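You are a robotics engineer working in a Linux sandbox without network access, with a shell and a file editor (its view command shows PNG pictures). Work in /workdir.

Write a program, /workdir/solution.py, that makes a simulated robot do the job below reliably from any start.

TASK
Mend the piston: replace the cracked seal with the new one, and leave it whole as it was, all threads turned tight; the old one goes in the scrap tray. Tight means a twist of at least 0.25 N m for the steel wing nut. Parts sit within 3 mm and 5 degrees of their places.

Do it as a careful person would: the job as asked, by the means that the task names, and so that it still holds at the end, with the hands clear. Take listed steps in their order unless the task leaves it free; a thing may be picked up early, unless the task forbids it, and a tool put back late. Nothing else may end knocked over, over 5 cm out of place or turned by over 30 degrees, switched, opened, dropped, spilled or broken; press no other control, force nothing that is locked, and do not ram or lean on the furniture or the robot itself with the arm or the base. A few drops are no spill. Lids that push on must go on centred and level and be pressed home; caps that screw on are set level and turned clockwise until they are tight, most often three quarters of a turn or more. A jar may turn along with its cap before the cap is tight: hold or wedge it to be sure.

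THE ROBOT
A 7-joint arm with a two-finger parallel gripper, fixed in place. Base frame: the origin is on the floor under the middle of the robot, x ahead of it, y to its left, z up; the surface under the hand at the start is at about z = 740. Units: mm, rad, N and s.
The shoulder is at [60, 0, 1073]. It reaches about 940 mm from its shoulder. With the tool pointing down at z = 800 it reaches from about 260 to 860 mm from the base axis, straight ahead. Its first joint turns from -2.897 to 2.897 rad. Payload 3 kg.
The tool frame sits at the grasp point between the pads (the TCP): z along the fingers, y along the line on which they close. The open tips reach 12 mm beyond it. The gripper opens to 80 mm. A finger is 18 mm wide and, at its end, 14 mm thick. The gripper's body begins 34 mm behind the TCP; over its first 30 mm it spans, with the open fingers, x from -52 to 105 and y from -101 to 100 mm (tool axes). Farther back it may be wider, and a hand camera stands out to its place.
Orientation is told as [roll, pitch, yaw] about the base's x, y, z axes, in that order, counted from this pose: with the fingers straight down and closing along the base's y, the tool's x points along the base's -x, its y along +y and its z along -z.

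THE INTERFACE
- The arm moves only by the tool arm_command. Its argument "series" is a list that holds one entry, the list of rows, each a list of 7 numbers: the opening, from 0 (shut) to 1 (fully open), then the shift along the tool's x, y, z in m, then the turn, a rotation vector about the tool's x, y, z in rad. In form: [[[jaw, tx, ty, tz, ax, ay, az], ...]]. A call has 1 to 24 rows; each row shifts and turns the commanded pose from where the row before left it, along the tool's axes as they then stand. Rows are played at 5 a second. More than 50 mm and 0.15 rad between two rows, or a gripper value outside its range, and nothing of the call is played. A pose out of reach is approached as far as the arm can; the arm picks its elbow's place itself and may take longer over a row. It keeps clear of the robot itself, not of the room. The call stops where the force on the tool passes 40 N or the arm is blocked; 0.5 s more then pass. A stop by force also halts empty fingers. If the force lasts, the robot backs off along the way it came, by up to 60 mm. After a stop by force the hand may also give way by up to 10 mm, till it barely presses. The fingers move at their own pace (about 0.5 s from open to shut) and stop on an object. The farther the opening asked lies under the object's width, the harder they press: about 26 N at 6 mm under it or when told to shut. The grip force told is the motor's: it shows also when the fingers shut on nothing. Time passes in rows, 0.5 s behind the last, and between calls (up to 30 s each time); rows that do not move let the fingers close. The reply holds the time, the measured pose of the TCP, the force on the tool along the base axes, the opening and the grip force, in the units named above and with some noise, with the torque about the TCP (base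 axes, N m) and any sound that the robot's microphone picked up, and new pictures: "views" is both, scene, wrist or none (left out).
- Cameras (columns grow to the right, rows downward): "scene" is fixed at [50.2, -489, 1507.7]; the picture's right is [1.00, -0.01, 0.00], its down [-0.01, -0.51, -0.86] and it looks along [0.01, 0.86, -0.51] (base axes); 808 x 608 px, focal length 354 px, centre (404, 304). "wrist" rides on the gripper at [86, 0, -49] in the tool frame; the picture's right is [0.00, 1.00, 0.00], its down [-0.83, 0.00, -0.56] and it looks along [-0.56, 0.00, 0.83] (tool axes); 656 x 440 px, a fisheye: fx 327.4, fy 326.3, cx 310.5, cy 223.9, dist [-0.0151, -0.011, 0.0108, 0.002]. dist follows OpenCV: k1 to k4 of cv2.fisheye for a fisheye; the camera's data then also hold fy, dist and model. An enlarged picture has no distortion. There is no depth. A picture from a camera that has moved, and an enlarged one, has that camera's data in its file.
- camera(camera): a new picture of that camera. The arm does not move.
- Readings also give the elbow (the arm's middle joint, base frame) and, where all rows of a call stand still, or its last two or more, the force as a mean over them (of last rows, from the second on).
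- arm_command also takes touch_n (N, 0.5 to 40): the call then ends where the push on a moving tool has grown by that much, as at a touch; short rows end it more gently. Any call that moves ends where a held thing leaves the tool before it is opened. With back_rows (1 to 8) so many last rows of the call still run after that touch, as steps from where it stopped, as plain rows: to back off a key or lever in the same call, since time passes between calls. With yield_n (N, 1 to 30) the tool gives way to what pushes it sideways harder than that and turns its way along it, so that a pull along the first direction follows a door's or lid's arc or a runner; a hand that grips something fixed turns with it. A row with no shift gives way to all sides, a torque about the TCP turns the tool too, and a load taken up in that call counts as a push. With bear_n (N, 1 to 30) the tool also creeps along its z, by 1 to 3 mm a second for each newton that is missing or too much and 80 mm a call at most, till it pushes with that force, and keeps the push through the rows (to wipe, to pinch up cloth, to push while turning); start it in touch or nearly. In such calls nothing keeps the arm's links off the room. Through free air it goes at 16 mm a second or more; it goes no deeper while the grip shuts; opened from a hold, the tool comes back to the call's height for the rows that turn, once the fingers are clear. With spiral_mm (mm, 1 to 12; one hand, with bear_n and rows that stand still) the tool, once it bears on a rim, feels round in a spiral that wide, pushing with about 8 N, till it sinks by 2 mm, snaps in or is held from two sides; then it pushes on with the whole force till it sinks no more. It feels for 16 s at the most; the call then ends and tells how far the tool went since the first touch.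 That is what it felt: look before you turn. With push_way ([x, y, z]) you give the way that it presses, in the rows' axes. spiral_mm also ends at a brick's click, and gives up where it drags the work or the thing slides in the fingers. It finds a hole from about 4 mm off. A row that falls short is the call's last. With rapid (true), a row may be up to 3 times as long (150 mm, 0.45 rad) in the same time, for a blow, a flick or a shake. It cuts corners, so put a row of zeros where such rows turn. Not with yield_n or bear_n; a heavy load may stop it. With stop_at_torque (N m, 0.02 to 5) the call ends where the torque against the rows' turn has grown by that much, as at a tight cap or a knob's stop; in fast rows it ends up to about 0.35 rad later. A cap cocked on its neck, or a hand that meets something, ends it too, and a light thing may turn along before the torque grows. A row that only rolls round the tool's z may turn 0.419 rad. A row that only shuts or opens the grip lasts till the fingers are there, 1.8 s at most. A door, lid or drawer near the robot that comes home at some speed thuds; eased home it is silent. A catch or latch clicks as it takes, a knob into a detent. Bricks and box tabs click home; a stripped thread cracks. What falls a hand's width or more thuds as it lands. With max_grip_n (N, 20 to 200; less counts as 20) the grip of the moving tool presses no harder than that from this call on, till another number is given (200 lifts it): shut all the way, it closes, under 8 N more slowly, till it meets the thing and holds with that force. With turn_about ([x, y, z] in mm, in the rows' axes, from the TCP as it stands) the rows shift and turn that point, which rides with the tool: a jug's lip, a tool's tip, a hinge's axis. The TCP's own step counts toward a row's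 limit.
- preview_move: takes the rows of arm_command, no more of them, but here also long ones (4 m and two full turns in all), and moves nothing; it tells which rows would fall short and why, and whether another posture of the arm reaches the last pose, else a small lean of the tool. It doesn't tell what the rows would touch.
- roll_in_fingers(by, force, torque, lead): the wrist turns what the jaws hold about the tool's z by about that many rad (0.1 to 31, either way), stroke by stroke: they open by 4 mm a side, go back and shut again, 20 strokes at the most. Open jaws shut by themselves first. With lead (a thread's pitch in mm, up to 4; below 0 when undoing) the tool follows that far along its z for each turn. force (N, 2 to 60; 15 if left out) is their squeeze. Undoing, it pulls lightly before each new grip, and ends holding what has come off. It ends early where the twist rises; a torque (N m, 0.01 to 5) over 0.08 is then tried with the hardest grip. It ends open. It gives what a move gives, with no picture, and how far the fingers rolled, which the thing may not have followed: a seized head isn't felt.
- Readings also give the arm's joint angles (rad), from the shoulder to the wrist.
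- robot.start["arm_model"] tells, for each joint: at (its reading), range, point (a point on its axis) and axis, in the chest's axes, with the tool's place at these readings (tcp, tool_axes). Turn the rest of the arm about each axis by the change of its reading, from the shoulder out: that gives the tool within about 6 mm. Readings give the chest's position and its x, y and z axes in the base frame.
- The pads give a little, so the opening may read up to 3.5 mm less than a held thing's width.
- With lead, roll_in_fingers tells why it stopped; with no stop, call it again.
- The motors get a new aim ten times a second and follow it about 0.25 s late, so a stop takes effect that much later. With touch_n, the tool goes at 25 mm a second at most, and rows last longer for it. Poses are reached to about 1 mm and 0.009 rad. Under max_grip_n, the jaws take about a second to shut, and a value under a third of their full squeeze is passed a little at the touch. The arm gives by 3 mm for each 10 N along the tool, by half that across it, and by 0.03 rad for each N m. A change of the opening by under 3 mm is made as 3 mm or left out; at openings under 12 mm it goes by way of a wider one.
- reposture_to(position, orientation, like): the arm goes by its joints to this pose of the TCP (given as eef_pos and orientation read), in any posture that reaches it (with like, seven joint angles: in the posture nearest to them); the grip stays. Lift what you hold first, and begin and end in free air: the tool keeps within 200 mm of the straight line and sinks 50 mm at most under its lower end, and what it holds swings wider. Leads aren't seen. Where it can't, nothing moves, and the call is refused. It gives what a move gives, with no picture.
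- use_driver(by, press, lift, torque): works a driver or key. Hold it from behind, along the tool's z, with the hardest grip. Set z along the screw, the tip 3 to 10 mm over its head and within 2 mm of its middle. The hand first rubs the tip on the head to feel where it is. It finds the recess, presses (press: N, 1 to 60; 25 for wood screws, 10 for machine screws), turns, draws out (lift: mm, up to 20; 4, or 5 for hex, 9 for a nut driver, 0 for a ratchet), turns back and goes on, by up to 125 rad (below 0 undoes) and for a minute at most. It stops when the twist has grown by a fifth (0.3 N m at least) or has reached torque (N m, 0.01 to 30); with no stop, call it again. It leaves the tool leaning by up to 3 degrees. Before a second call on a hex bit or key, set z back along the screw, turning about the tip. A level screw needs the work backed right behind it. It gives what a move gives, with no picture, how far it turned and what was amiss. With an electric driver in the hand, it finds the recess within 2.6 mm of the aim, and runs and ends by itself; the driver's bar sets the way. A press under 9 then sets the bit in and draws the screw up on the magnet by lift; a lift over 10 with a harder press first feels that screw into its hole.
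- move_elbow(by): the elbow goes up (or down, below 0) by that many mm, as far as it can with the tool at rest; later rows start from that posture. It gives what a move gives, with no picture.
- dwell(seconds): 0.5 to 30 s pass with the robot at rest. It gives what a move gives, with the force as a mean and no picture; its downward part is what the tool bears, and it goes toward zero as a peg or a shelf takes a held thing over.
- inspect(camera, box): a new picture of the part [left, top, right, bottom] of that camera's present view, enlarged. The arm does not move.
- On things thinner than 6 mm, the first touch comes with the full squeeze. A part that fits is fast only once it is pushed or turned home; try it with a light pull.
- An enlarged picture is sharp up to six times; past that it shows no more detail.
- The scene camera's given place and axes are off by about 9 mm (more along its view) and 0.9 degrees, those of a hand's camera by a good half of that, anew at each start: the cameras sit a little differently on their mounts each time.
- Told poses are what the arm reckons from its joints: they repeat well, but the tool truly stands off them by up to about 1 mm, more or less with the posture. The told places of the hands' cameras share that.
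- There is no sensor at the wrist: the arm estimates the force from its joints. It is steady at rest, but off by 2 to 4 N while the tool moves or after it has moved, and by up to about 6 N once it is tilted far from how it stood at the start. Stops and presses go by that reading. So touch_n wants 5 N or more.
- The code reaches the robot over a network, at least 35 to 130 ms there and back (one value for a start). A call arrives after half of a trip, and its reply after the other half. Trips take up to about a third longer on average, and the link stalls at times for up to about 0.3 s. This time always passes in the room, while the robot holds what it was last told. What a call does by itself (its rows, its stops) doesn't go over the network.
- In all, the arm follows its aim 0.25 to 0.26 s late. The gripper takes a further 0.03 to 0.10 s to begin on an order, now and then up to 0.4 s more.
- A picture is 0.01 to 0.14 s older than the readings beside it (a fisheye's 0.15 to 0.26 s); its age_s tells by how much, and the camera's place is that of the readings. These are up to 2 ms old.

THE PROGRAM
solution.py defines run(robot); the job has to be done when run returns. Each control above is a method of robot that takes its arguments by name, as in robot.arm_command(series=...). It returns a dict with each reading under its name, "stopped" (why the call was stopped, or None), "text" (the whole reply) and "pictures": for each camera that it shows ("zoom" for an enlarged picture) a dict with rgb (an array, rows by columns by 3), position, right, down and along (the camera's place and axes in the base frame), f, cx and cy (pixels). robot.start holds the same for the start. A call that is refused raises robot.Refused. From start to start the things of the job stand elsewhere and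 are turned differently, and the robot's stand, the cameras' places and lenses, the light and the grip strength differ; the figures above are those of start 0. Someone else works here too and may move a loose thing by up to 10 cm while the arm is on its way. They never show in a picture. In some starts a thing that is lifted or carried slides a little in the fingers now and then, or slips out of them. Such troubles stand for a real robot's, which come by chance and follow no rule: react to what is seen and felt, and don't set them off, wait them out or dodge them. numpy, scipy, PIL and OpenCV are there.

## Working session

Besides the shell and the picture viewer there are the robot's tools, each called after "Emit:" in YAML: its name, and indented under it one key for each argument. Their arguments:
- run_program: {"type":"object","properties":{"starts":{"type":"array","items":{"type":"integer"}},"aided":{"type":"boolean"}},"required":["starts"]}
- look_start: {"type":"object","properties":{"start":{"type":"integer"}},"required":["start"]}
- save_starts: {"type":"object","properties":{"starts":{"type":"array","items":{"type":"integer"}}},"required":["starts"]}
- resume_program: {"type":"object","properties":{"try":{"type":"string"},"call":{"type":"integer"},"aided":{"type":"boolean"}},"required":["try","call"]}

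Start 0 reads:
t: 0.0
eef_pos: [310.7, 272.1, 1135.8]
orientation: [-0.002, 0.0, 0.0]
wrist_force: [0.0, 0.0, 0.0]
ft_torque: [0.0, 0.0, 0.0]
opening: 80.1
grasp_force: 0.0
joint angles: [1.131, -0.616, -0.253, 2.471, -0.152, 1.276, 0.967]
elbow: [29.0, -115.0, 1377.1]
chest position: [-0.1, -0.1, 1072.9]
chest axes: [[1.0, 0.0, 0.0], [0.0, 1.0, 0.0], [0.0, 0.0, 1.0]]
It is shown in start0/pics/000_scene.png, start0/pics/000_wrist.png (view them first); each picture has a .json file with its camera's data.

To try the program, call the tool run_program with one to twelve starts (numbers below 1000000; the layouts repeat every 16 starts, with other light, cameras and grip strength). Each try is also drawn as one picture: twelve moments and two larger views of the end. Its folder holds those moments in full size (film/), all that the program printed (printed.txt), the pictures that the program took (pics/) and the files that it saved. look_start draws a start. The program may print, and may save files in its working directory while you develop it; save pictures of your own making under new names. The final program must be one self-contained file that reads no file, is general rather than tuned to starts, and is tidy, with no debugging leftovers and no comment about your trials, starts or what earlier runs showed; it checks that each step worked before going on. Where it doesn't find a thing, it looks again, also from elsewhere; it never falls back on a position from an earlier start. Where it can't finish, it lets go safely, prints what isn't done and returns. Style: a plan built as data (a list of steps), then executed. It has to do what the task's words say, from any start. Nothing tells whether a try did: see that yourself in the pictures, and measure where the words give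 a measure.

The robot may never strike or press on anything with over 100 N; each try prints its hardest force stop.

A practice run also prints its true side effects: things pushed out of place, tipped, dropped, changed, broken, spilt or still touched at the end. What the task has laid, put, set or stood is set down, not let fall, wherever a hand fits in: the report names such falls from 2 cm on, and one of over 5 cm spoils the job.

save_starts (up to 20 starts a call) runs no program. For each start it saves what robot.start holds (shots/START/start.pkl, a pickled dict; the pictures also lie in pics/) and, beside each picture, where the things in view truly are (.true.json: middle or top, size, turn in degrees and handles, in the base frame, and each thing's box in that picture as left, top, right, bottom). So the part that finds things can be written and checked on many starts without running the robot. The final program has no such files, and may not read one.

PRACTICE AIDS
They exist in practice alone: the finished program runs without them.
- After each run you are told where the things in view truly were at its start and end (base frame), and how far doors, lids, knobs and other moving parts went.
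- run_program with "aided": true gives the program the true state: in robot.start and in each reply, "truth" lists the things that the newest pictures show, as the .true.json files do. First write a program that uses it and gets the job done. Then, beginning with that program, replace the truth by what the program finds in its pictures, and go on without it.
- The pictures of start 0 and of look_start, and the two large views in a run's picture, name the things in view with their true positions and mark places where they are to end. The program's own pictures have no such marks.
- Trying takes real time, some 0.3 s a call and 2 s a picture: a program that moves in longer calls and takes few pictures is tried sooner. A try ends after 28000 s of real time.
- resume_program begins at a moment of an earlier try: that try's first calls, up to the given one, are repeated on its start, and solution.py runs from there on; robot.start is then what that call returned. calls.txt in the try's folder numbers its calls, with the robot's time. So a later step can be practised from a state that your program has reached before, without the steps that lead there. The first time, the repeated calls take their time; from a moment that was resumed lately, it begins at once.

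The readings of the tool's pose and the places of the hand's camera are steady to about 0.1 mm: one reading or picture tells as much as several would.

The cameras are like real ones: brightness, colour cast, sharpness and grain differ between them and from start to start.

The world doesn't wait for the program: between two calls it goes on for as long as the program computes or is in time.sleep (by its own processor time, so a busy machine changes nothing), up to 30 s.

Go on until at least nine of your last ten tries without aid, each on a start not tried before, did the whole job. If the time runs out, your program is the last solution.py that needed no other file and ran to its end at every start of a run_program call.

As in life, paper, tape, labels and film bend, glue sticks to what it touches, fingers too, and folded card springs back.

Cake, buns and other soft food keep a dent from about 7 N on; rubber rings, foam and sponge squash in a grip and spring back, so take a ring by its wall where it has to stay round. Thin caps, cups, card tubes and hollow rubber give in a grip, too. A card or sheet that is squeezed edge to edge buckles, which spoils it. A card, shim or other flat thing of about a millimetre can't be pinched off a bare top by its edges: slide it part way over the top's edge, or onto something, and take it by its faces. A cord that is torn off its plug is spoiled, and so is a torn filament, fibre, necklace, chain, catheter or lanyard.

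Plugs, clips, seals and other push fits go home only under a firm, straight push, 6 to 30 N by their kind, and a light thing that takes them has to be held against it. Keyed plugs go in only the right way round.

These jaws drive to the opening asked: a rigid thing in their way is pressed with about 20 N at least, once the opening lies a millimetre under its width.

```bash
cd /workdir; ls -laR . | head -50; cat start0/pics/*.json; nproc; free -g; python3 -c "import cv2, scipy, numpy; print(cv2.__version__, scipy.__version__, numpy.__version__)"
```

```text
.:
total 16
drwxr-xr-x  4 agent agent 4096 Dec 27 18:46 .
drwxr-xr-x 22 root  root  4096 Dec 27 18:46 ..
drwxr-xr-x  2 agent agent 4096 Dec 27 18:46 pics
drwxr-xr-x  3 agent agent 4096 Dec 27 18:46 start0

./pics:
total 8
drwxr-xr-x 2 agent agent 4096 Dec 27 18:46 .
drwxr-xr-x 4 agent agent 4096 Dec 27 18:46 ..

./start0:
total 12
drwxr-xr-x 3 agent agent 4096 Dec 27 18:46 .
drwxr-xr-x 4 agent agent 4096 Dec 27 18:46 ..
drwxr-xr-x 2 agent agent 4096 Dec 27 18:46 pics

./start0/pics:
total 1172
drwxr-xr-x 2 agent agent   4096 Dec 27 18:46 .
drwxr-xr-x 3 agent agent   4096 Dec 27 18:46 ..
-rw-r--r-- 1 agent agent    196 Jan  1  1970 000_scene.json
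-rw-r--r-- 1 agent agent 709962 Jan  1  1970 000_scene.png
-rw-r--r-- 1 agent agent    269 Jan  1  1970 000_wrist.json
-rw-r--r-- 1 agent agent 468723 Jan  1  1970 000_wrist.png
{"position": [50.2, -489.0, 1507.7], "right": [0.9999, -0.0149, 0.0], "down": [-0.0076, -0.5077, -0.8615], "along": [0.0128, 0.8614, -0.5078], "f": 354.1, "cx": 404.0, "cy": 304.0, "age_s": 0.128}{"position": [224.3, 272.0, 1185.2], "right": [0.0006, 1.0, -0.0017], "down": [0.8267, 0.0005, 0.5627], "along": [0.5627, -0.0018, -0.8267], "f": 327.4, "cx": 310.5, "cy": 223.9, "fy": 326.3, "dist": [-0.0151, -0.011, 0.0108, 0.002], "model": "fisheye", "age_s": 0.225}2
               total        used        free      shared  buff/cache   available
Mem:               3           0           3           0           0           3
Swap:              0           0           0
4.12.0 1.16.1 2.3.5
```

View /workdir/start0/pics/000_scene.png

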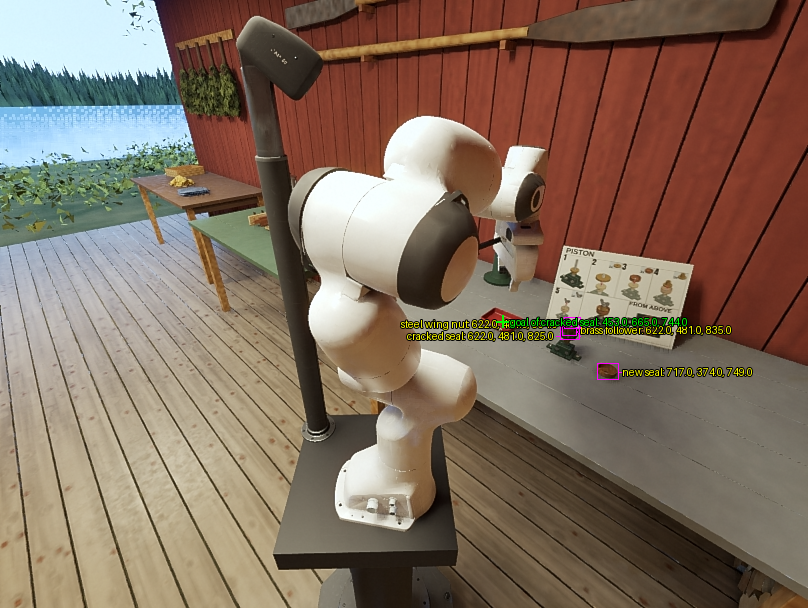

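View /workdir/start0/pics/000_wrist.png

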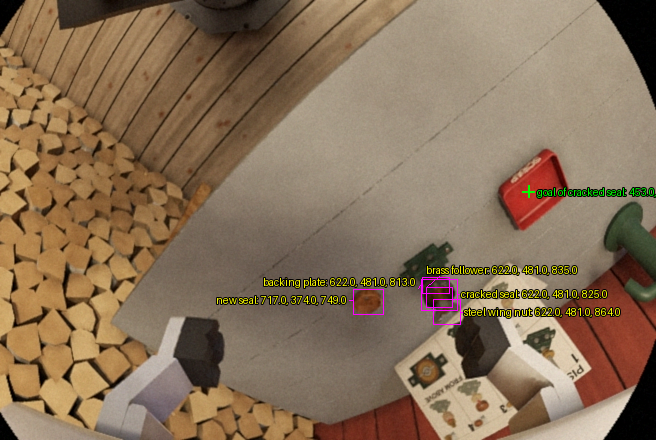

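Emit:
save_starts:
  starts: [0,1,2,3,4,5,6,7,8,9,10,11,12,13,14,15]

```text
shots/0: start.pkl, pics/000_scene.true.json, pics/000_wrist.true.json
shots/1: start.pkl, pics/000_scene.true.json, pics/000_wrist.true.json
shots/2: start.pkl, pics/000_scene.true.json, pics/000_wrist.true.json
shots/3: start.pkl, pics/000_scene.true.json, pics/000_wrist.true.json
shots/4: start.pkl, pics/000_scene.true.json, pics/000_wrist.true.json
shots/5: start.pkl, pics/000_scene.true.json, pics/000_wrist.true.json
shots/6: start.pkl, pics/000_scene.true.json, pics/000_wrist.true.json
shots/7: start.pkl, pics/000_scene.true.json, pics/000_wrist.true.json
shots/8: start.pkl, pics/000_scene.true.json, pics/000_wrist.true.json
shots/9: start.pkl, pics/000_scene.true.json, pics/000_wrist.true.json
shots/10: start.pkl, pics/000_scene.true.json, pics/000_wrist.true.json
shots/11: start.pkl, pics/000_scene.true.json, pics/000_wrist.true.json
shots/12: start.pkl, pics/000_scene.true.json, pics/000_wrist.true.json
shots/13: start.pkl, pics/000_scene.true.json, pics/000_wrist.true.json
shots/14: start.pkl, pics/000_scene.true.json, pics/000_wrist.true.json
shots/15: start.pkl, pics/000_scene.true.json, pics/000_wrist.true.json
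```

```bash
cd /workdir; ls shots/0 shots/0/pics; cat shots/0/pics/*.true.json; python3 -c "
import pickle
d=pickle.load(open('shots/0/start.pkl','rb'))
for k,v in d.items():
    if k=='pictures':
        for c,p in v.items(): print(c,{a:(b if a!='rgb' else b.shape) for a,b in p.items()})
    else: print(k,repr(v))
"
```

```text
shots/0:
pics
start.pkl

shots/0/pics:
000_scene.json
000_scene.png
000_scene.true.json
000_wrist.json
000_wrist.png
000_wrist.true.json
{"time_s": 0.0, "things": [{"name": "backing plate", "centre": [622.0, 481.0, 813.0], "size": [52.0, 49.0, 6.0], "yaw": -45.0, "tilt": 0, "foot_top_z": [810.0, 816.0]}, {"name": "new seal", "centre": [717.0, 374.0, 749.0], "size": [57.0, 57.0, 19.0], "yaw": 32.0, "tilt": 0, "foot_top_z": [740.0, 759.0], "box": [597, 363, 618, 379]}, {"name": "brass follower", "centre": [622.0, 481.0, 835.0], "size": [46.0, 43.0, 30.0], "yaw": -45.0, "tilt": 0, "foot_top_z": [820.0, 850.0], "box": [562, 326, 576, 335]}, {"name": "steel wing nut", "centre": [622.0, 481.0, 864.0], "size": [50.0, 22.0, 28.0], "yaw": -45.0, "tilt": 0, "foot_top_z": [850.0, 878.0], "box": [564, 317, 580, 328]}, {"name": "cracked seal", "centre": [622.0, 481.0, 825.0], "size": [57.0, 57.0, 19.0], "yaw": -45.0, "tilt": 0, "foot_top_z": [816.0, 835.0], "box": [560, 325, 579, 339]}, {"name": "scrap tray", "top": [453.0, 665.0, 744.0], "size": [120.0, 100.0], "yaw": -45.0}]}{"time_s": 0.0, "things": [{"name": "backing plate", "centre": [622.0, 481.0, 813.0], "size": [52.0, 49.0, 6.0], "yaw": -45.0, "tilt": 0, "foot_top_z": [810.0, 816.0], "box": [422, 277, 449, 293]}, {"name": "new seal", "centre": [717.0, 374.0, 749.0], "size": [57.0, 57.0, 19.0], "yaw": 32.0, "tilt": 0, "foot_top_z": [740.0, 759.0], "box": [353, 289, 383, 314]}, {"name": "brass follower",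 "centre": [622.0, 481.0, 835.0], "size": [46.0, 43.0, 30.0], "yaw": -45.0, "tilt": 0, "foot_top_z": [820.0, 850.0], "box": [426, 287, 452, 307]}, {"name": "steel wing nut", "centre": [622.0, 481.0, 864.0], "size": [50.0, 22.0, 28.0], "yaw": -45.0, "tilt": 0, "foot_top_z": [850.0, 878.0], "box": [433, 299, 460, 324]}, {"name": "cracked seal", "centre": [622.0, 481.0, 825.0], "size": [57.0, 57.0, 19.0], "yaw": -45.0, "tilt": 0, "foot_top_z": [816.0, 835.0], "box": [421, 279, 457, 310]}, {"name": "scrap tray", "top": [453.0, 665.0, 744.0], "size": [120.0, 100.0], "yaw": -45.0}]}stopped None
text 't: 0.0\neef_pos: [310.7, 272.1, 1135.8]\norientation: [-0.002, 0.0, 0.0]\nwrist_force: [0.0, 0.0, 0.0]\nft_torque: [0.0, 0.0, 0.0]\nopening: 80.1\ngrasp_force: 0.0\njoint angles: [1.131, -0.616, -0.253, 2.471, -0.152, 1.276, 0.967]\nelbow: [29.0, -115.0, 1377.1]\nchest position: [-0.1, -0.1, 1072.9]\nchest axes: [[1.0, 0.0, 0.0], [0.0, 1.0, 0.0], [0.0, 0.0, 1.0]]'
t 0.0
eef_pos [310.7, 272.1, 1135.8]
orientation [-0.002, 0.0, 0.0]
wrist_force [0.0, 0.0, 0.0]
ft_torque [0.0, 0.0, 0.0]
opening 80.1
grasp_force 0.0
joint angles [1.131, -0.616, -0.253, 2.471, -0.152, 1.276, 0.967]
elbow [29.0, -115.0, 1377.1]
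chest position [-0.1, -0.1, 1072.9]
chest axes [[1.0, 0.0, 0.0], [0.0, 1.0, 0.0], [0.0, 0.0, 1.0]]
scene {'position': array([  50.2, -489. , 1507.7]), 'right': array([ 0.9999, -0.0149,  0.    ]), 'down': array([-0.0076, -0.5077, -0.8615]), 'along': array([ 0.0128,  0.8614, -0.5078]), 'f': 354.1, 'cx': 404.0, 'cy': 304.0, 'age_s': 0.128, 'rgb': (608, 808, 3)}
wrist {'position': array([ 224.3,  272. , 1185.2]), 'right': array([ 6.0e-04,  1.0e+00, -1.7e-03]), 'down': array([8.267e-01, 5.000e-04, 5.627e-01]), 'along': array([ 0.5627, -0.0018, -0.8267]), 'f': 327.4, 'cx': 310.5, 'cy': 223.9, 'fy': 326.3, 'dist': array([-0.0151, -0.011 ,  0.0108,  0.002 ]), 'model': 'fisheye', 'age_s': 0.225, 'rgb': (440, 656, 3)}
arm_model {'at': [1.13062, -0.61593, -0.2529, 2.47121, -0.15237, 1.27566, 0.96779], 'range': [[-2.86234, 2.86234], [-1.72788, 1.72788], [-2.86234, 2.86234], [0.10472, 3.03687], [-2.86234, 2.86234], [-0.57596, 3.12414], [-3.64774, 2.07694]], 'point': [[60.0, 0.0, 0.0], [60.0, 0.0, 0.0], [-17.8, -165.1, 257.9], [28.7, -114.9, 304.1], [260.9, 200.0, 269.9], [260.9, 200.0, 269.9], [310.8, 272.3, 162.8]], 'axis': [[0.0, 0.0, 1.0], [-0.9047, 0.4262, 0.0], [-0.2462, -0.5226, 0.8163], [-0.7889, 0.5973, 0.1445], [0.5427, 0.7874, -0.2922], [-0.8235, 0.5674, -0.0006], [-0.0003, -0.0014, -1.0]], 'slides': [False, False, False, False, False, False, False], 'tcp': [310.7, 272.1, 62.8], 'tool_axes': [[-1.0, 0.0002, 0.0003], [0.0002, 1.0, -0.0014], [-0.0003, -0.0014, -1.0]]}
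```

```bash
cd /workdir; python3 -c "
import pickle,json,numpy as np
for s in range(16):
    d=pickle.load(open(f'shots/{s}/start.pkl','rb'))
    print('==',s,d['eef_pos'],d['orientation'],d['joint angles'],d['chest position'],d['pictures']['scene']['position'], d['pictures']['wrist']['f'])
    T={}
    for c in ('scene','wrist'):
        for t in json.load(open(f'shots/{s}/pics/000_{c}.true.json'))['things']:
            T.setdefault(t['name'],t).setdefault('in',[])
            if 'box' in t: T[t['name']]['in'].append(c)
    for n,t in sorted(T.items()):
        print('   ',n,t.get('centre',t.get('top')),t['size'],t['yaw'],t.get('foot_top_z'),t['in'])
"
python3 -c "
from PIL import Image
for c,(w,h) in (('wrist',(656,440)),('scene',(808,608))):
  for k in range(4):
    im=Image.new('RGB',(2*w,2*h))
    for i in range(4):
        im.paste(Image.open(f'/workdir/shots/{k*4+i}/pics/000_{c}.png'),((i%2)*w,(i//2)*h))
    im.save(f'/tmp/m_{c}{k}.png')
"
```

```text
== 0 [310.7, 272.1, 1135.8] [-0.002, 0.0, 0.0] [1.131, -0.616, -0.253, 2.471, -0.152, 1.276, 0.967] [-0.1, -0.1, 1072.9] [  50.2 -489.  1507.7] 327.4
    backing plate [622.0, 481.0, 813.0] [52.0, 49.0, 6.0] -45.0 [810.0, 816.0] ['wrist']
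    brass follower [622.0, 481.0, 835.0] [46.0, 43.0, 30.0] -45.0 [820.0, 850.0] ['scene', 'wrist']
    cracked seal [622.0, 481.0, 825.0] [57.0, 57.0, 19.0] -45.0 [816.0, 835.0] ['scene', 'wrist']
    new seal [717.0, 374.0, 749.0] [57.0, 57.0, 19.0] 32.0 [740.0, 759.0] ['scene', 'wrist']
    scrap tray [453.0, 665.0, 744.0] [120.0, 100.0] -45.0 None []
    steel wing nut [622.0, 481.0, 864.0] [50.0, 22.0, 28.0] -45.0 [850.0, 878.0] ['scene', 'wrist']
== 1 [384.8, 91.9, 1124.9] [0.003, -0.004, -0.004] [0.278, -0.707, -0.003, 2.58, 0.002, 1.265, 0.278] [-0.0, 0.1, 1073.0] [ 223.7  642.1 1344.9] 327.4
    backing plate [622.0, 410.0, 813.0] [52.0, 49.0, 6.0] -45.0 [810.0, 816.0] ['scene', 'wrist']
    brass follower [622.0, 410.0, 835.0] [46.0, 43.0, 30.0] -45.0 [820.0, 850.0] ['scene', 'wrist']
    cracked seal [622.0, 410.0, 825.0] [57.0, 57.0, 19.0] -45.0 [816.0, 835.0] ['scene', 'wrist']
    new seal [522.0, 312.0, 749.0] [57.0, 57.0, 19.0] -25.0 [740.0, 759.0] ['scene', 'wrist']
    scrap tray [452.0, 594.0, 744.0] [120.0, 100.0] -45.0 None []
    steel wing nut [622.0, 410.0, 864.0] [50.0, 22.0, 28.0] -45.0 [850.0, 878.0] ['scene', 'wrist']
== 2 [417.8, 265.2, 1105.2] [0.0, 0.0, 0.0] [0.628, -0.335, 0.007, 2.339, 0.003, 1.136, 0.635] [0.1, -0.1, 1072.9] [ 225.9  643.4 1344.9] 327.4
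    backing plate [693.0, 269.0, 813.0] [52.0, 49.0, 6.0] -45.0 [810.0, 816.0] ['scene', 'wrist']
    brass follower [693.0, 269.0, 835.0] [46.0, 43.0, 30.0] -45.0 [820.0, 850.0] ['scene', 'wrist']
    cracked seal [693.0, 269.0, 825.0] [57.0, 57.0, 19.0] -45.0 [816.0, 835.0] ['scene', 'wrist']
    new seal [650.0, 134.0, 749.0] [57.0, 57.0, 19.0] -143.0 [740.0, 759.0] ['scene', 'wrist']
    scrap tray [523.0, 453.0, 744.0] [120.0, 100.0] -45.0 None ['scene', 'wrist']
    steel wing nut [693.0, 269.0, 864.0] [50.0, 22.0, 28.0] -45.0 [850.0, 878.0] ['scene', 'wrist']
== 3 [304.0, 470.3, 1086.1] [0.0, 0.0, 0.0] [1.061, -0.065, 0.031, 2.105, 0.002, 1.101, 1.091] [0.0, -0.1, 1073.1] [  56.9 -490.7 1508.8] 327.4
    backing plate [693.0, 339.0, 813.0] [52.0, 49.0, 6.0] -45.0 [810.0, 816.0] ['wrist']
    brass follower [693.0, 339.0, 835.0] [46.0, 43.0, 30.0] -45.0 [820.0, 850.0] ['scene', 'wrist']
    cracked seal [693.0, 339.0, 825.0] [57.0, 57.0, 19.0] -45.0 [816.0, 835.0] ['scene', 'wrist']
    new seal [567.0, 188.0, 749.0] [57.0, 57.0, 19.0] -68.0 [740.0, 759.0] ['scene', 'wrist']
    scrap tray [523.0, 523.0, 744.0] [120.0, 100.0] -45.0 None ['scene', 'wrist']
    steel wing nut [693.0, 339.0, 864.0] [50.0, 22.0, 28.0] -45.0 [850.0, 878.0] ['scene', 'wrist']
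== 4 [372.1, 418.3, 1066.7] [0.0, 0.0, 0.0] [0.918, -0.072, 0.012, 2.166, 0.002, 1.047, 0.93] [-0.0, 0.1, 1072.9] [  57.1 -641.5 1507.7] 327.4
    backing plate [658.0, 445.0, 813.0] [52.0, 49.0, 6.0] -45.0 [810.0, 816.0] ['wrist']
    brass follower [658.0, 445.0, 835.0] [46.0, 43.0, 30.0] -45.0 [820.0, 850.0] ['scene', 'wrist']
    cracked seal [658.0, 445.0, 825.0] [57.0, 57.0, 19.0] -45.0 [816.0, 835.0] ['scene', 'wrist']
    new seal [759.0, 230.0, 749.0] [57.0, 57.0, 19.0] -145.0 [740.0, 759.0] ['scene', 'wrist']
    scrap tray [488.0, 629.0, 744.0] [120.0, 100.0] -45.0 None ['scene', 'wrist']
    steel wing nut [658.0, 445.0, 864.0] [50.0, 22.0, 28.0] -45.0 [850.0, 878.0] ['scene', 'wrist']
== 5 [199.6, 350.9, 1093.0] [0.0, 0.0, 0.0] [1.176, -0.546, 0.014, 2.548, 0.009, 1.138, 1.185] [-0.0, -0.1, 1073.0] [ 400.2  645.7 1502.1] 327.4
    backing plate [587.0, 375.0, 813.0] [52.0, 49.0, 6.0] -45.0 [810.0, 816.0] ['wrist']
    brass follower [587.0, 375.0, 835.0] [46.0, 43.0, 30.0] -45.0 [820.0, 850.0] ['scene', 'wrist']
    cracked seal [587.0, 375.0, 825.0] [57.0, 57.0, 19.0] -45.0 [816.0, 835.0] ['scene', 'wrist']
    new seal [548.0, 178.0, 749.0] [57.0, 57.0, 19.0] -125.0 [740.0, 759.0] ['scene', 'wrist']
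    scrap tray [417.0, 559.0, 744.0] [120.0, 100.0] -45.0 None []
    steel wing nut [587.0, 375.0, 864.0] [50.0, 22.0, 28.0] -45.0 [850.0, 878.0] ['scene', 'wrist']
== 6 [478.4, -4.9, 1077.9] [0.0, 0.0, 0.0] [0.007, -0.398, -0.017, 2.468, -0.007, 1.072, -0.005] [-0.0, -0.1, 1072.9] [ 225.6  643.7 1504.5] 327.4
    backing plate [693.0, 269.0, 813.0] [52.0, 49.0, 6.0] -45.0 [810.0, 816.0] ['scene', 'wrist']
    brass follower [693.0, 269.0, 835.0] [46.0, 43.0, 30.0] -45.0 [820.0, 850.0] ['scene', 'wrist']
    cracked seal [693.0, 269.0, 825.0] [57.0, 57.0, 19.0] -45.0 [816.0, 835.0] ['scene', 'wrist']
    new seal [846.0, 131.0, 749.0] [57.0, 57.0, 19.0] -4.0 [740.0, 759.0] ['scene', 'wrist']
    scrap tray [523.0, 453.0, 744.0] [120.0, 100.0] -45.0 None []
    steel wing nut [693.0, 269.0, 864.0] [50.0, 22.0, 28.0] -45.0 [850.0, 878.0] ['scene', 'wrist']
== 7 [385.3, 38.8, 1151.8] [0.0, 0.002, 0.003] [0.133, -0.742, -0.01, 2.531, -0.007, 1.354, 0.122] [-0.0, -0.0, 1072.9] [ 396.2 -489.3 1508.2] 327.4
    backing plate [658.0, 375.0, 813.0] [52.0, 49.0, 6.0] -45.0 [810.0, 816.0] ['scene', 'wrist']
    brass follower [658.0, 375.0, 835.0] [46.0, 43.0, 30.0] -45.0 [820.0, 850.0] ['scene', 'wrist']
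    cracked seal [658.0, 375.0, 825.0] [57.0, 57.0, 19.0] -45.0 [816.0, 835.0] ['scene', 'wrist']
    new seal [623.0, 171.0, 749.0] [57.0, 57.0, 19.0] -108.0 [740.0, 759.0] ['scene', 'wrist']
    scrap tray [488.0, 559.0, 744.0] [120.0, 100.0] -45.0 None []
    steel wing nut [658.0, 375.0, 864.0] [50.0, 22.0, 28.0] -45.0 [850.0, 878.0] ['scene', 'wrist']
== 8 [145.3, 462.6, 1117.3] [0.0, 0.0, 0.0] [1.375, -0.265, 0.012, 2.241, 0.003, 1.166, 1.384] [-0.1, 0.1, 1073.0] [  58.2  643.3 1347. ] 327.4
    backing plate [728.0, 375.0, 813.0] [52.0, 49.0, 6.0] -45.0 [810.0, 816.0] ['scene', 'wrist']
    brass follower [728.0, 375.0, 835.0] [46.0, 43.0, 30.0] -45.0 [820.0, 850.0] ['scene', 'wrist']
    cracked seal [728.0, 375.0, 825.0] [57.0, 57.0, 19.0] -45.0 [816.0, 835.0] ['scene', 'wrist']
    new seal [635.0, 181.0, 749.0] [57.0, 57.0, 19.0] 139.0 [740.0, 759.0] ['scene', 'wrist']
    scrap tray [559.0, 559.0, 744.0] [120.0, 100.0] -45.0 None []
    steel wing nut [728.0, 375.0, 864.0] [50.0, 22.0, 28.0] -45.0 [850.0, 878.0] ['scene', 'wrist']
== 9 [409.4, -61.4, 1110.4] [0.0, 0.0, 0.0] [-0.143, -0.637, -0.026, 2.569, -0.016, 1.21, -0.159] [0.0, -0.0, 1072.9] [  60.5  648.4 1347. ] 327.4
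    backing plate [693.0, 410.0, 813.0] [52.0, 49.0, 6.0] -45.0 [810.0, 816.0] ['wrist']
    brass follower [693.0, 410.0, 835.0] [46.0, 43.0, 30.0] -45.0 [820.0, 850.0] ['scene', 'wrist']
    cracked seal [693.0, 410.0, 825.0] [57.0, 57.0, 19.0] -45.0 [816.0, 835.0] ['scene', 'wrist']
    new seal [765.0, 201.0, 749.0] [57.0, 57.0, 19.0] -17.0 [740.0, 759.0] ['scene', 'wrist']
    scrap tray [523.0, 594.0, 744.0] [120.0, 100.0] -45.0 None []
    steel wing nut [693.0, 410.0, 864.0] [50.0, 22.0, 28.0] -45.0 [850.0, 878.0] ['scene', 'wrist']
== 10 [424.5, 204.5, 1140.8] [0.0, 0.002, 0.0] [0.475, -0.44, 0.031, 2.34, 0.014, 1.243, 0.499] [-0.1, 0.1, 1072.8] [ 227.9 -493.3 1506.7] 327.4
    backing plate [658.0, 304.0, 813.0] [52.0, 49.0, 6.0] -45.0 [810.0, 816.0] ['scene', 'wrist']
    brass follower [658.0, 304.0, 835.0] [46.0, 43.0, 30.0] -45.0 [820.0, 850.0] ['scene', 'wrist']
    cracked seal [658.0, 304.0, 825.0] [57.0, 57.0, 19.0] -45.0 [816.0, 835.0] ['scene', 'wrist']
    new seal [597.0, 223.0, 749.0] [57.0, 57.0, 19.0] 56.0 [740.0, 759.0] ['scene', 'wrist']
    scrap tray [488.0, 488.0, 744.0] [120.0, 100.0] -45.0 None []
    steel wing nut [658.0, 304.0, 864.0] [50.0, 22.0, 28.0] -45.0 [850.0, 878.0] ['scene', 'wrist']
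== 11 [437.2, -286.6, 1128.2] [0.0, 0.0, -0.002] [0.176, -0.363, -0.738, 2.201, -0.257, 1.225, -0.44] [0.1, -0.0, 1073.1] [  61.5 -496.1 1350.2] 327.4
    backing plate [680.0, -100.0, 813.0] [52.0, 49.0, 6.0] -90.0 [810.0, 816.0] ['scene', 'wrist']
    brass follower [680.0, -100.0, 835.0] [46.0, 43.0, 30.0] -90.0 [820.0, 850.0] ['scene', 'wrist']
    cracked seal [680.0, -100.0, 825.0] [57.0, 57.0, 19.0] -90.0 [816.0, 835.0] ['scene', 'wrist']
    new seal [491.0, -164.0, 749.0] [57.0, 57.0, 19.0] 74.0 [740.0, 759.0] ['scene', 'wrist']
    scrap tray [690.0, 150.0, 744.0] [120.0, 100.0] -90.0 None []
    steel wing nut [680.0, -100.0, 864.0] [50.0, 22.0, 28.0] -90.0 [850.0, 878.0] ['scene', 'wrist']
== 12 [273.5, 488.4, 1152.8] [0.0, 0.0, 0.0] [1.141, -0.089, 0.016, 1.962, 0.002, 1.269, 1.157] [0.1, 0.0, 1073.0] [  49.  -639.4 1347.5] 327.4
    backing plate [658.0, 304.0, 813.0] [52.0, 49.0, 6.0] -45.0 [810.0, 816.0] ['scene', 'wrist']
    brass follower [658.0, 304.0, 835.0] [46.0, 43.0, 30.0] -45.0 [820.0, 850.0] ['scene', 'wrist']
    cracked seal [658.0, 304.0, 825.0] [57.0, 57.0, 19.0] -45.0 [816.0, 835.0] ['scene', 'wrist']
    new seal [811.0, 248.0, 749.0] [57.0, 57.0, 19.0] -21.0 [740.0, 759.0] ['scene', 'wrist']
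    scrap tray [634.0, 185.0, 744.0] [120.0, 100.0] -106.0 None []
    steel wing nut [658.0, 304.0, 864.0] [50.0, 22.0, 28.0] -45.0 [850.0, 878.0] ['scene', 'wrist']
== 13 [400.3, 189.0, 1135.4] [0.0, 0.0, -0.002] [0.492, -0.531, 0.012, 2.428, 0.007, 1.244, 0.501] [0.1, -0.2, 1073.2] [ 227.9 -491.6 1508.6] 327.4
    backing plate [780.0, -200.0, 813.0] [52.0, 49.0, 6.0] -90.0 [810.0, 816.0] ['scene', 'wrist']
    brass follower [780.0, -200.0, 835.0] [46.0, 43.0, 30.0] -90.0 [820.0, 850.0] ['scene', 'wrist']
    cracked seal [780.0, -200.0, 825.0] [57.0, 57.0, 19.0] -90.0 [816.0, 835.0] ['scene', 'wrist']
    new seal [849.0, -250.0, 749.0] [57.0, 57.0, 19.0] -27.0 [740.0, 759.0] ['scene', 'wrist']
    scrap tray [790.0, 50.0, 744.0] [120.0, 100.0] -90.0 None []
    steel wing nut [780.0, -200.0, 864.0] [50.0, 22.0, 28.0] -90.0 [850.0, 878.0] ['scene', 'wrist']
== 14 [433.2, 307.0, 1075.9] [0.0, 0.0, 0.0] [0.682, -0.194, 0.007, 2.278, 0.002, 1.059, 0.688] [0.0, 0.1, 1073.0] [  56.9  642.9 1346. ] 327.4
    backing plate [658.0, 445.0, 813.0] [52.0, 49.0, 6.0] -45.0 [810.0, 816.0] ['scene', 'wrist']
    brass follower [658.0, 445.0, 835.0] [46.0, 43.0, 30.0] -45.0 [820.0, 850.0] ['scene', 'wrist']
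    cracked seal [658.0, 445.0, 825.0] [57.0, 57.0, 19.0] -45.0 [816.0, 835.0] ['scene', 'wrist']
    new seal [708.0, 152.0, 749.0] [57.0, 57.0, 19.0] -97.0 [740.0, 759.0] ['scene', 'wrist']
    scrap tray [488.0, 629.0, 744.0] [120.0, 100.0] -45.0 None []
    steel wing nut [658.0, 445.0, 864.0] [50.0, 22.0, 28.0] -45.0 [850.0, 878.0] ['scene', 'wrist']
== 15 [439.0, 50.1, 1055.5] [0.0, 0.0, 0.0] [0.124, -0.494, 0.009, 2.608, 0.005, 1.028, 0.129] [0.1, -0.2, 1073.3] [ 401.9  493.  1343.7] 327.4
    backing plate [693.0, 339.0, 813.0] [52.0, 49.0, 6.0] -45.0 [810.0, 816.0] ['scene', 'wrist']
    brass follower [693.0, 339.0, 835.0] [46.0, 43.0, 30.0] -45.0 [820.0, 850.0] ['scene', 'wrist']
    cracked seal [693.0, 339.0, 825.0] [57.0, 57.0, 19.0] -45.0 [816.0, 835.0] ['scene', 'wrist']
    new seal [836.0, 238.0, 749.0] [57.0, 57.0, 19.0] -74.0 [740.0, 759.0] ['scene', 'wrist']
    scrap tray [523.0, 523.0, 744.0] [120.0, 100.0] -45.0 None []
    steel wing nut [693.0, 339.0, 864.0] [50.0, 22.0, 28.0] -45.0 [850.0, 878.0] ['scene', 'wrist']
```

View /tmp/m_wrist0.png

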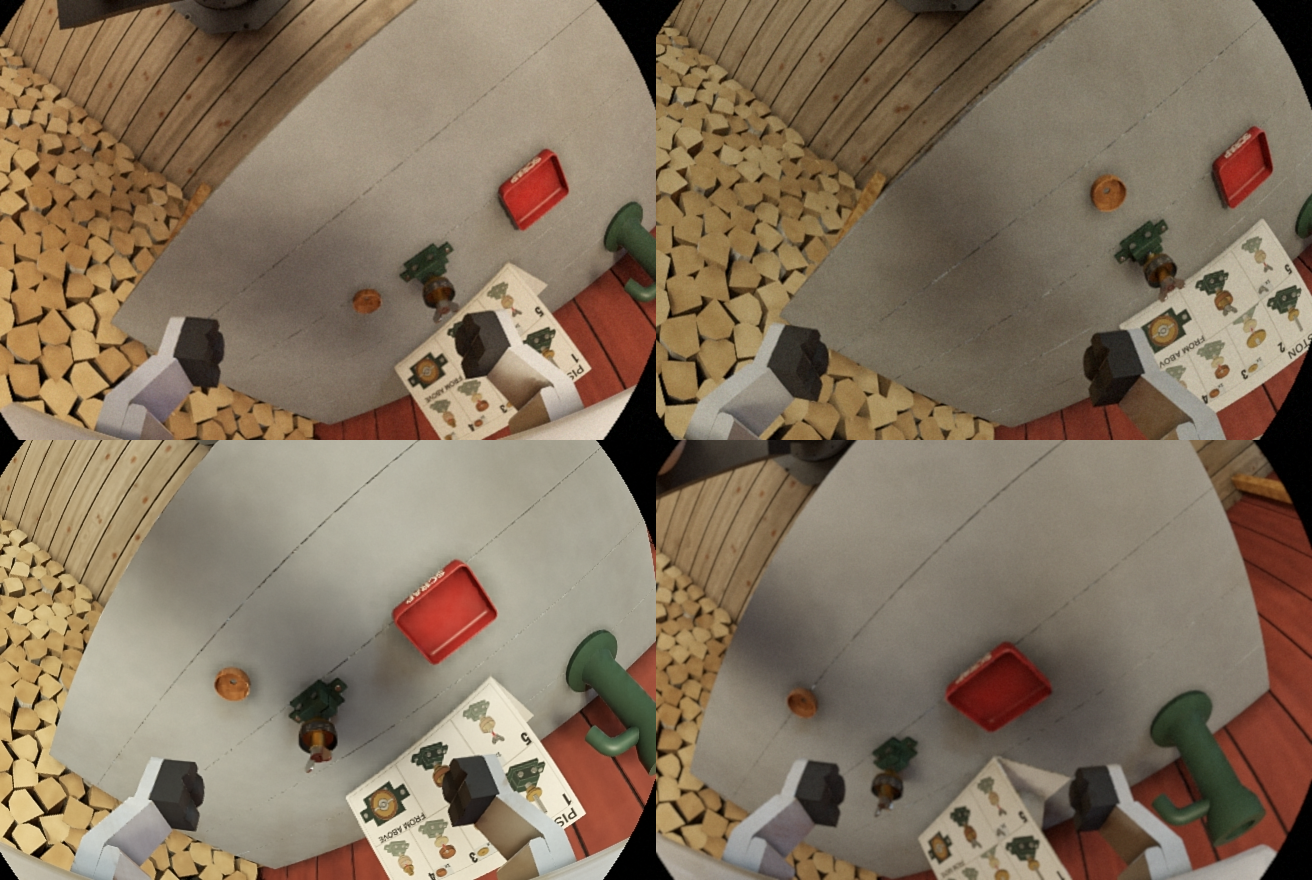

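View /tmp/m_wrist1.png

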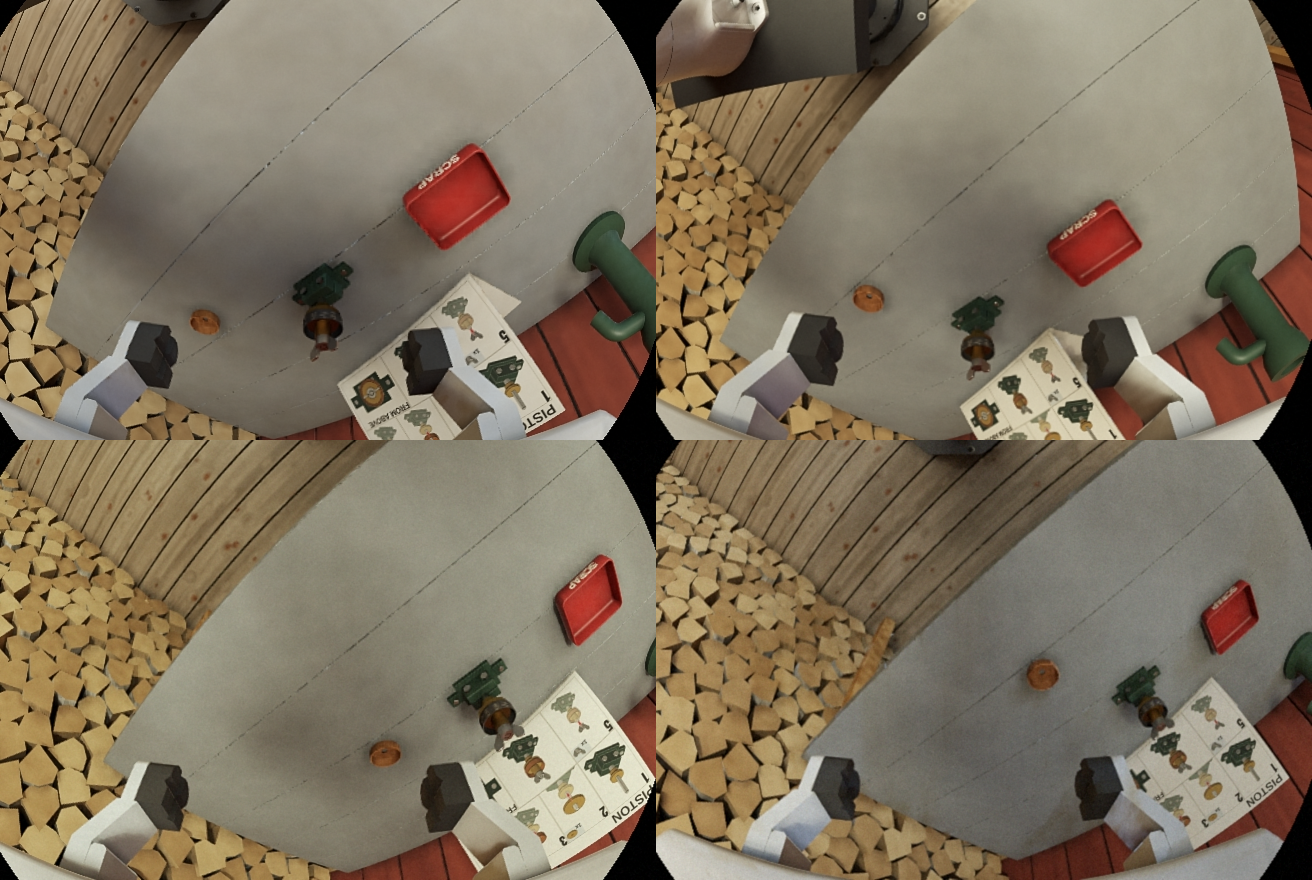

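View /tmp/m_wrist2.png

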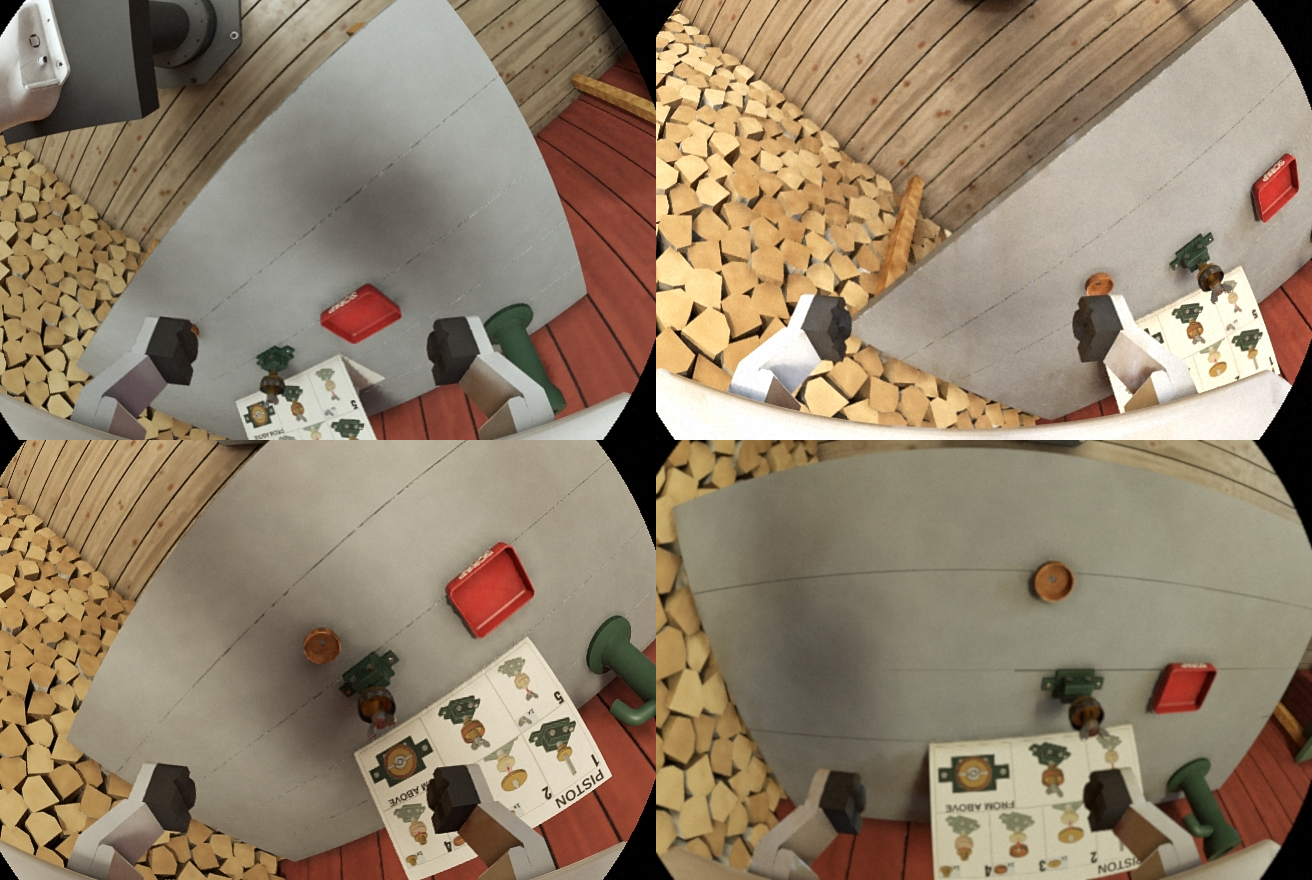

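View /tmp/m_wrist3.png

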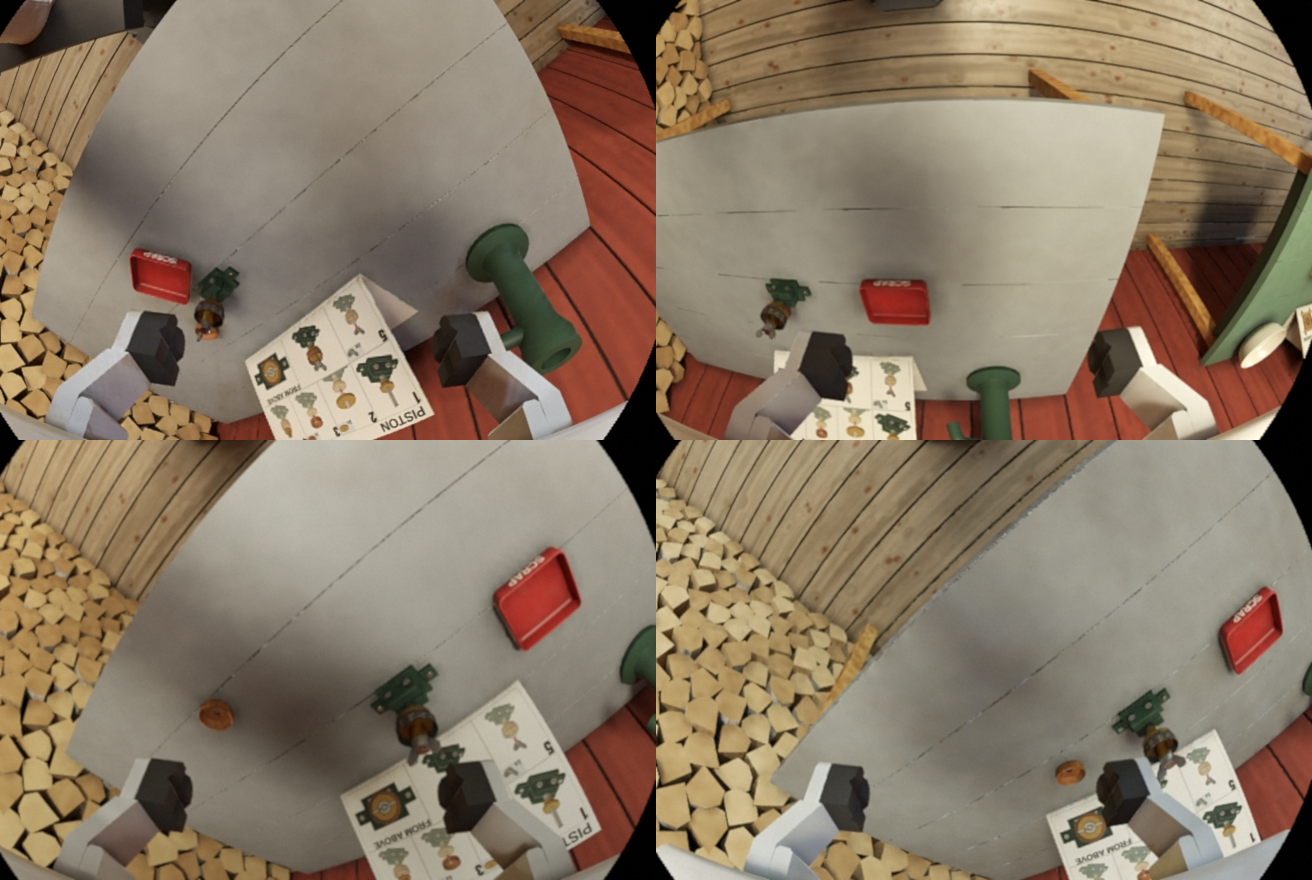

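```bash
mkdir -p /workdir/dev; cd /workdir; cat > dev/base.py <<'EOF'
import numpy as np, cv2, pickle, time
from scipy.spatial.transform import Rotation as Rot
DOWN = np.diag([-1.0, 1.0, -1.0])
def rot_of(o): return Rot.from_euler('xyz', o).as_matrix() @ DOWN
def ori(yaw, pitch=0.0):
    return Rot.from_euler('z', yaw).as_matrix() @ Rot.from_euler('y', pitch).as_matrix() @ DOWN
class Arm:
    def __init__(s, robot):
        s.robot = robot; s.r = robot.start; s.jaw = min(1.0, robot.start['opening']/80); s.n = 0
        s.sync()
    def sync(s):
        s.p = np.array(s.r['eef_pos'], float); s.R = rot_of(s.r['orientation'])
    def log(s, tag):
        r = s.r
        print(tag, 't', r['t'], 'pos', r['eef_pos'], 'ori', r['orientation'], 'F', r['wrist_force'], 'T', r['ft_torque'], 'open', r['opening'], 'g', r['grasp_force'], 'stop', r['stopped'])
        extra = [l for l in r['text'].split('\n') if l.split(':')[0] not in ('t','eef_pos','orientation','wrist_force','ft_torque','opening','grasp_force','joint angles','elbow','chest position','chest axes')]
        if extra: print('     ', extra)
    def rows(s, p, R, jaw, step=45.0, turn=0.14):
        d = (np.array(p, float) - s.p); w = Rot.from_matrix(s.R.T @ R).as_rotvec()
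        n = int(max(1, np.ceil(np.linalg.norm(d)/step), np.ceil(np.linalg.norm(w)/turn)))
        out = []; Rk = s.R.copy()
        for k in range(n):
            out.append([jaw, *(Rk.T @ d / n / 1000), *(w/n)])
            Rk = Rk @ Rot.from_rotvec(w/n).as_matrix()
        return [[float(v) for v in r] for r in out]
    def go(s, p, R=None, jaw=None, step=45.0, turn=0.14, still=0, tag='go', **kw):
        R = s.R if R is None else R
        if jaw is not None: s.jaw = jaw
        rows = s.rows(p, R, s.jaw, step, turn) + [[s.jaw,0,0,0,0,0,0]]*still
        for i in range(0, len(rows), 24):
            s.r = s.robot.arm_command(series=[rows[i:i+24]], **kw)
            if s.r['stopped']: break
        s.sync(); s.log(tag)
        return s.r
    def cmd(s, rows, tag='cmd', **kw):
        s.r = s.robot.arm_command(series=[rows], **kw); s.jaw = rows[-1][0]; s.sync(); s.log(tag); return s.r
    def pic(s, name, box=None):
        r = s.robot.camera(camera='wrist') if box is None else s.robot.inspect(camera='wrist', box=box)
        p = r['pictures']['wrist' if box is None else 'zoom']
        pickle.dump(dict(p, eef=s.r['eef_pos'], ori=s.r['orientation'], truth=r.get('truth')), open(name + '.pkl', 'wb'))
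        cv2.imwrite(name + '.png', p['rgb'][..., ::-1])
        return p
def project(pic, P):
    d = np.asarray(P, float) - pic['position']
    x, y, z = d @ pic['right'], d @ pic['down'], d @ pic['along']
    if pic.get('model') == 'fisheye':
        r = np.hypot(x, y); th = np.arctan2(r, z); k = pic['dist']; t2 = th*th
        sc = th*(1+t2*(k[0]+t2*(k[1]+t2*(k[2]+t2*k[3]))))/np.maximum(r, 1e-9)
        return np.stack([pic['cx']+pic['f']*x*sc, pic['cy']+pic['fy']*y*sc], -1)
    return np.stack([pic['cx']+pic['f']*x/z, pic['cy']+pic.get('fy', pic['f'])*y/z], -1)
def truth(r):
    t = r['truth']
    if isinstance(t, dict): t = t.get('things', t)
    return {x['name']: x for x in t}
EOF
cat > dev/e1.py <<'EOF'
def run(robot):
    a = Arm(robot)
    print(robot.start['truth'])
    T = truth(robot.start)
    P = np.array(T['steel wing nut']['centre']); S = np.array(T['new seal']['centre'])
    yaw = np.radians(T['steel wing nut']['yaw'] + 90)
    u = np.array([np.cos(yaw), np.sin(yaw), 0])
    def zoom(name, X, half):
        p = a.pic(name); c = project(p, X)
        z = a.pic(name + 'z', [int(c[0]-half*1.3), int(c[1]-half), int(c[0]+half*1.3), int(c[1]+half)])
        print({k: (v if k != 'rgb' else v.shape) for k, v in z.items()})
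    a.go([*(P - 60*u)[:2], 1020], ori(yaw, -0.45)); zoom('card', P + 130*u, 130)
    a.go([*(P - 0*u)[:2], 930], ori(yaw)); zoom('top', P - [0,0,25], 80)
    a.go([*(P - 110*u)[:2], 930], ori(yaw, -0.6))
    a.go([*(P - 90*u)[:2], 830], ori(yaw, -0.6)); zoom('side', P - [0,0,35], 110)
    a.go([*(P - 110*u)[:2], 950], ori(yaw))
    a.go([*S[:2], 950], ori(yaw))
    a.go([*S[:2], 800], ori(yaw)); zoom('seal', S, 80)
EOF
cat dev/base.py dev/e1.py > solution.py
```

```text
(no output)
```

Emit:
run_program:
  starts: [2]
  aided: true

```text
start 2: the program crashed; ended at 8 s after 10 calls; force stops 0; side effects: none; picture: runs/002_start2/film.png
truly, at the start (base frame, mm): backing plate middle [693.0, 269.0, 813.0], turned -45.0 degrees; new seal middle [650.0, 134.0, 749.0], turned -143.0 degrees; brass follower middle [693.0, 269.0, 835.0], turned -45.0 degrees; steel wing nut middle [693.0, 269.0, 864.0], turned -45.0 degrees; cracked seal middle [693.0, 269.0, 825.0], turned -45.0 degrees; scrap tray top [523.0, 453.0, 744.0], turned -45.0 degrees; scrap tray middle [523.0, 453.0, 754.0], turned -45.0 degrees
truly, at the end (base frame, mm): backing plate middle [693.0, 269.0, 813.0], turned -45.0 degrees; new seal middle [650.0, 134.0, 749.0], turned -143.0 degrees; brass follower middle [693.0, 269.0, 835.0], turned -45.0 degrees; steel wing nut middle [693.0, 269.0, 864.0], turned -45.0 degrees; cracked seal middle [693.0, 269.0, 825.0], turned -45.0 degrees; scrap tray top [523.0, 453.0, 744.0], turned -45.0 degrees; scrap tray middle [523.0, 453.0, 754.0], turned -45.0 degrees; leaflet middle [873.0, 534.0, 873.0], turned -34.0 degrees
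 'scrap tray', 'centre': [523.0, 453.0, 754.0], 'size': [130.0, 110.0, 28.0], 'yaw': -45.0, 'tilt': 0, 'foot_top_z': [740.0, 768.0]}]
go t 2.0 pos [651.1, 226.1, 1019.3] ori [-0.002, -0.445, 0.789] F [-1.4, 1.0, -1.1] T [-0.13, -0.29, -0.04] open 80.0 g 0.1 stop None
      ["joints allow a turn about the tool's z of: [2.967, -2.967]"]
{'position': array([ 581.8,  156.5, 1026.7]), 'right': array([-0.7065,  0.7077, -0.0023]), 'down': array([0.3545, 0.3567, 0.8644]), 'along': array([ 0.6126,  0.6099, -0.5028]), 'f': 534.7, 'cx': 326.7, 'cy': 318.8, 'age_s': 0.157, 'rgb': (656, 656, 3)}
go t 4.1 pos [692.2, 269.8, 930.3] ori [0.002, -0.002, 0.78] F [-1.0, 1.4, 0.5] T [-0.08, -0.12, 0.03] open 80.0 g 0.0 stop None
      ["joints allow a turn about the tool's z of: [2.793, -3.665]"]
{'position': array([631.8, 209.1, 979.7]), 'right': array([-0.7042,  0.71  ,  0.0017]), 'down': array([0.5872, 0.581 , 0.5637]), 'along': array([ 0.3993,  0.3979, -0.826 ]), 'f': 963.4, 'cx': 336.5, 'cy': 383.4, 'age_s': 0.169, 'rgb': (656, 656, 3)}
go t 6.2 pos [616.0, 190.7, 930.2] ori [0.0, -0.606, 0.789] F [-1.5, 0.5, -0.2] T [0.04, -0.18, -0.27] open 80.0 g 0.0 stop None
      ["joints allow a turn about the tool's z of: [3.665, -4.014]"]
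go t 7.5 pos [629.9, 206.0, 829.9] ori [0.0, -0.602, 0.784] F [0.3, 0.7, -2.2] T [0.05, -0.16, -0.01] open 80.0 g 0.0 stop None
      ["joints allow a turn about the tool's z of: [4.014, -1.571]"]
Traceback (most recent call last):
  File "solution.py", line 69, in run
    a.go([*(P - 90*u)[:2], 830], ori(yaw, -0.6)); zoom('side', P - [0,0,35], 110)
                                                  ~~~~^^^^^^^^^^^^^^^^^^^^^^^^^^^
  File "solution.py", line 64, in zoom
    z = a.pic(name + 'z', [int(c[0]-half*1.3), int(c[1]-half), int(c[0]+half*1.3), int(c[1]+half)])
  File "solution.py", line 38, in pic
    r = s.robot.camera(camera='wrist') if box is None else s.robot.inspect(camera='wrist', box=box)
                                                           ~~~~~~~~~~~~~~~^^^^^^^^^^^^^^^^^^^^^^^^^
Refused: 468 is not a number from 0 to 440
```

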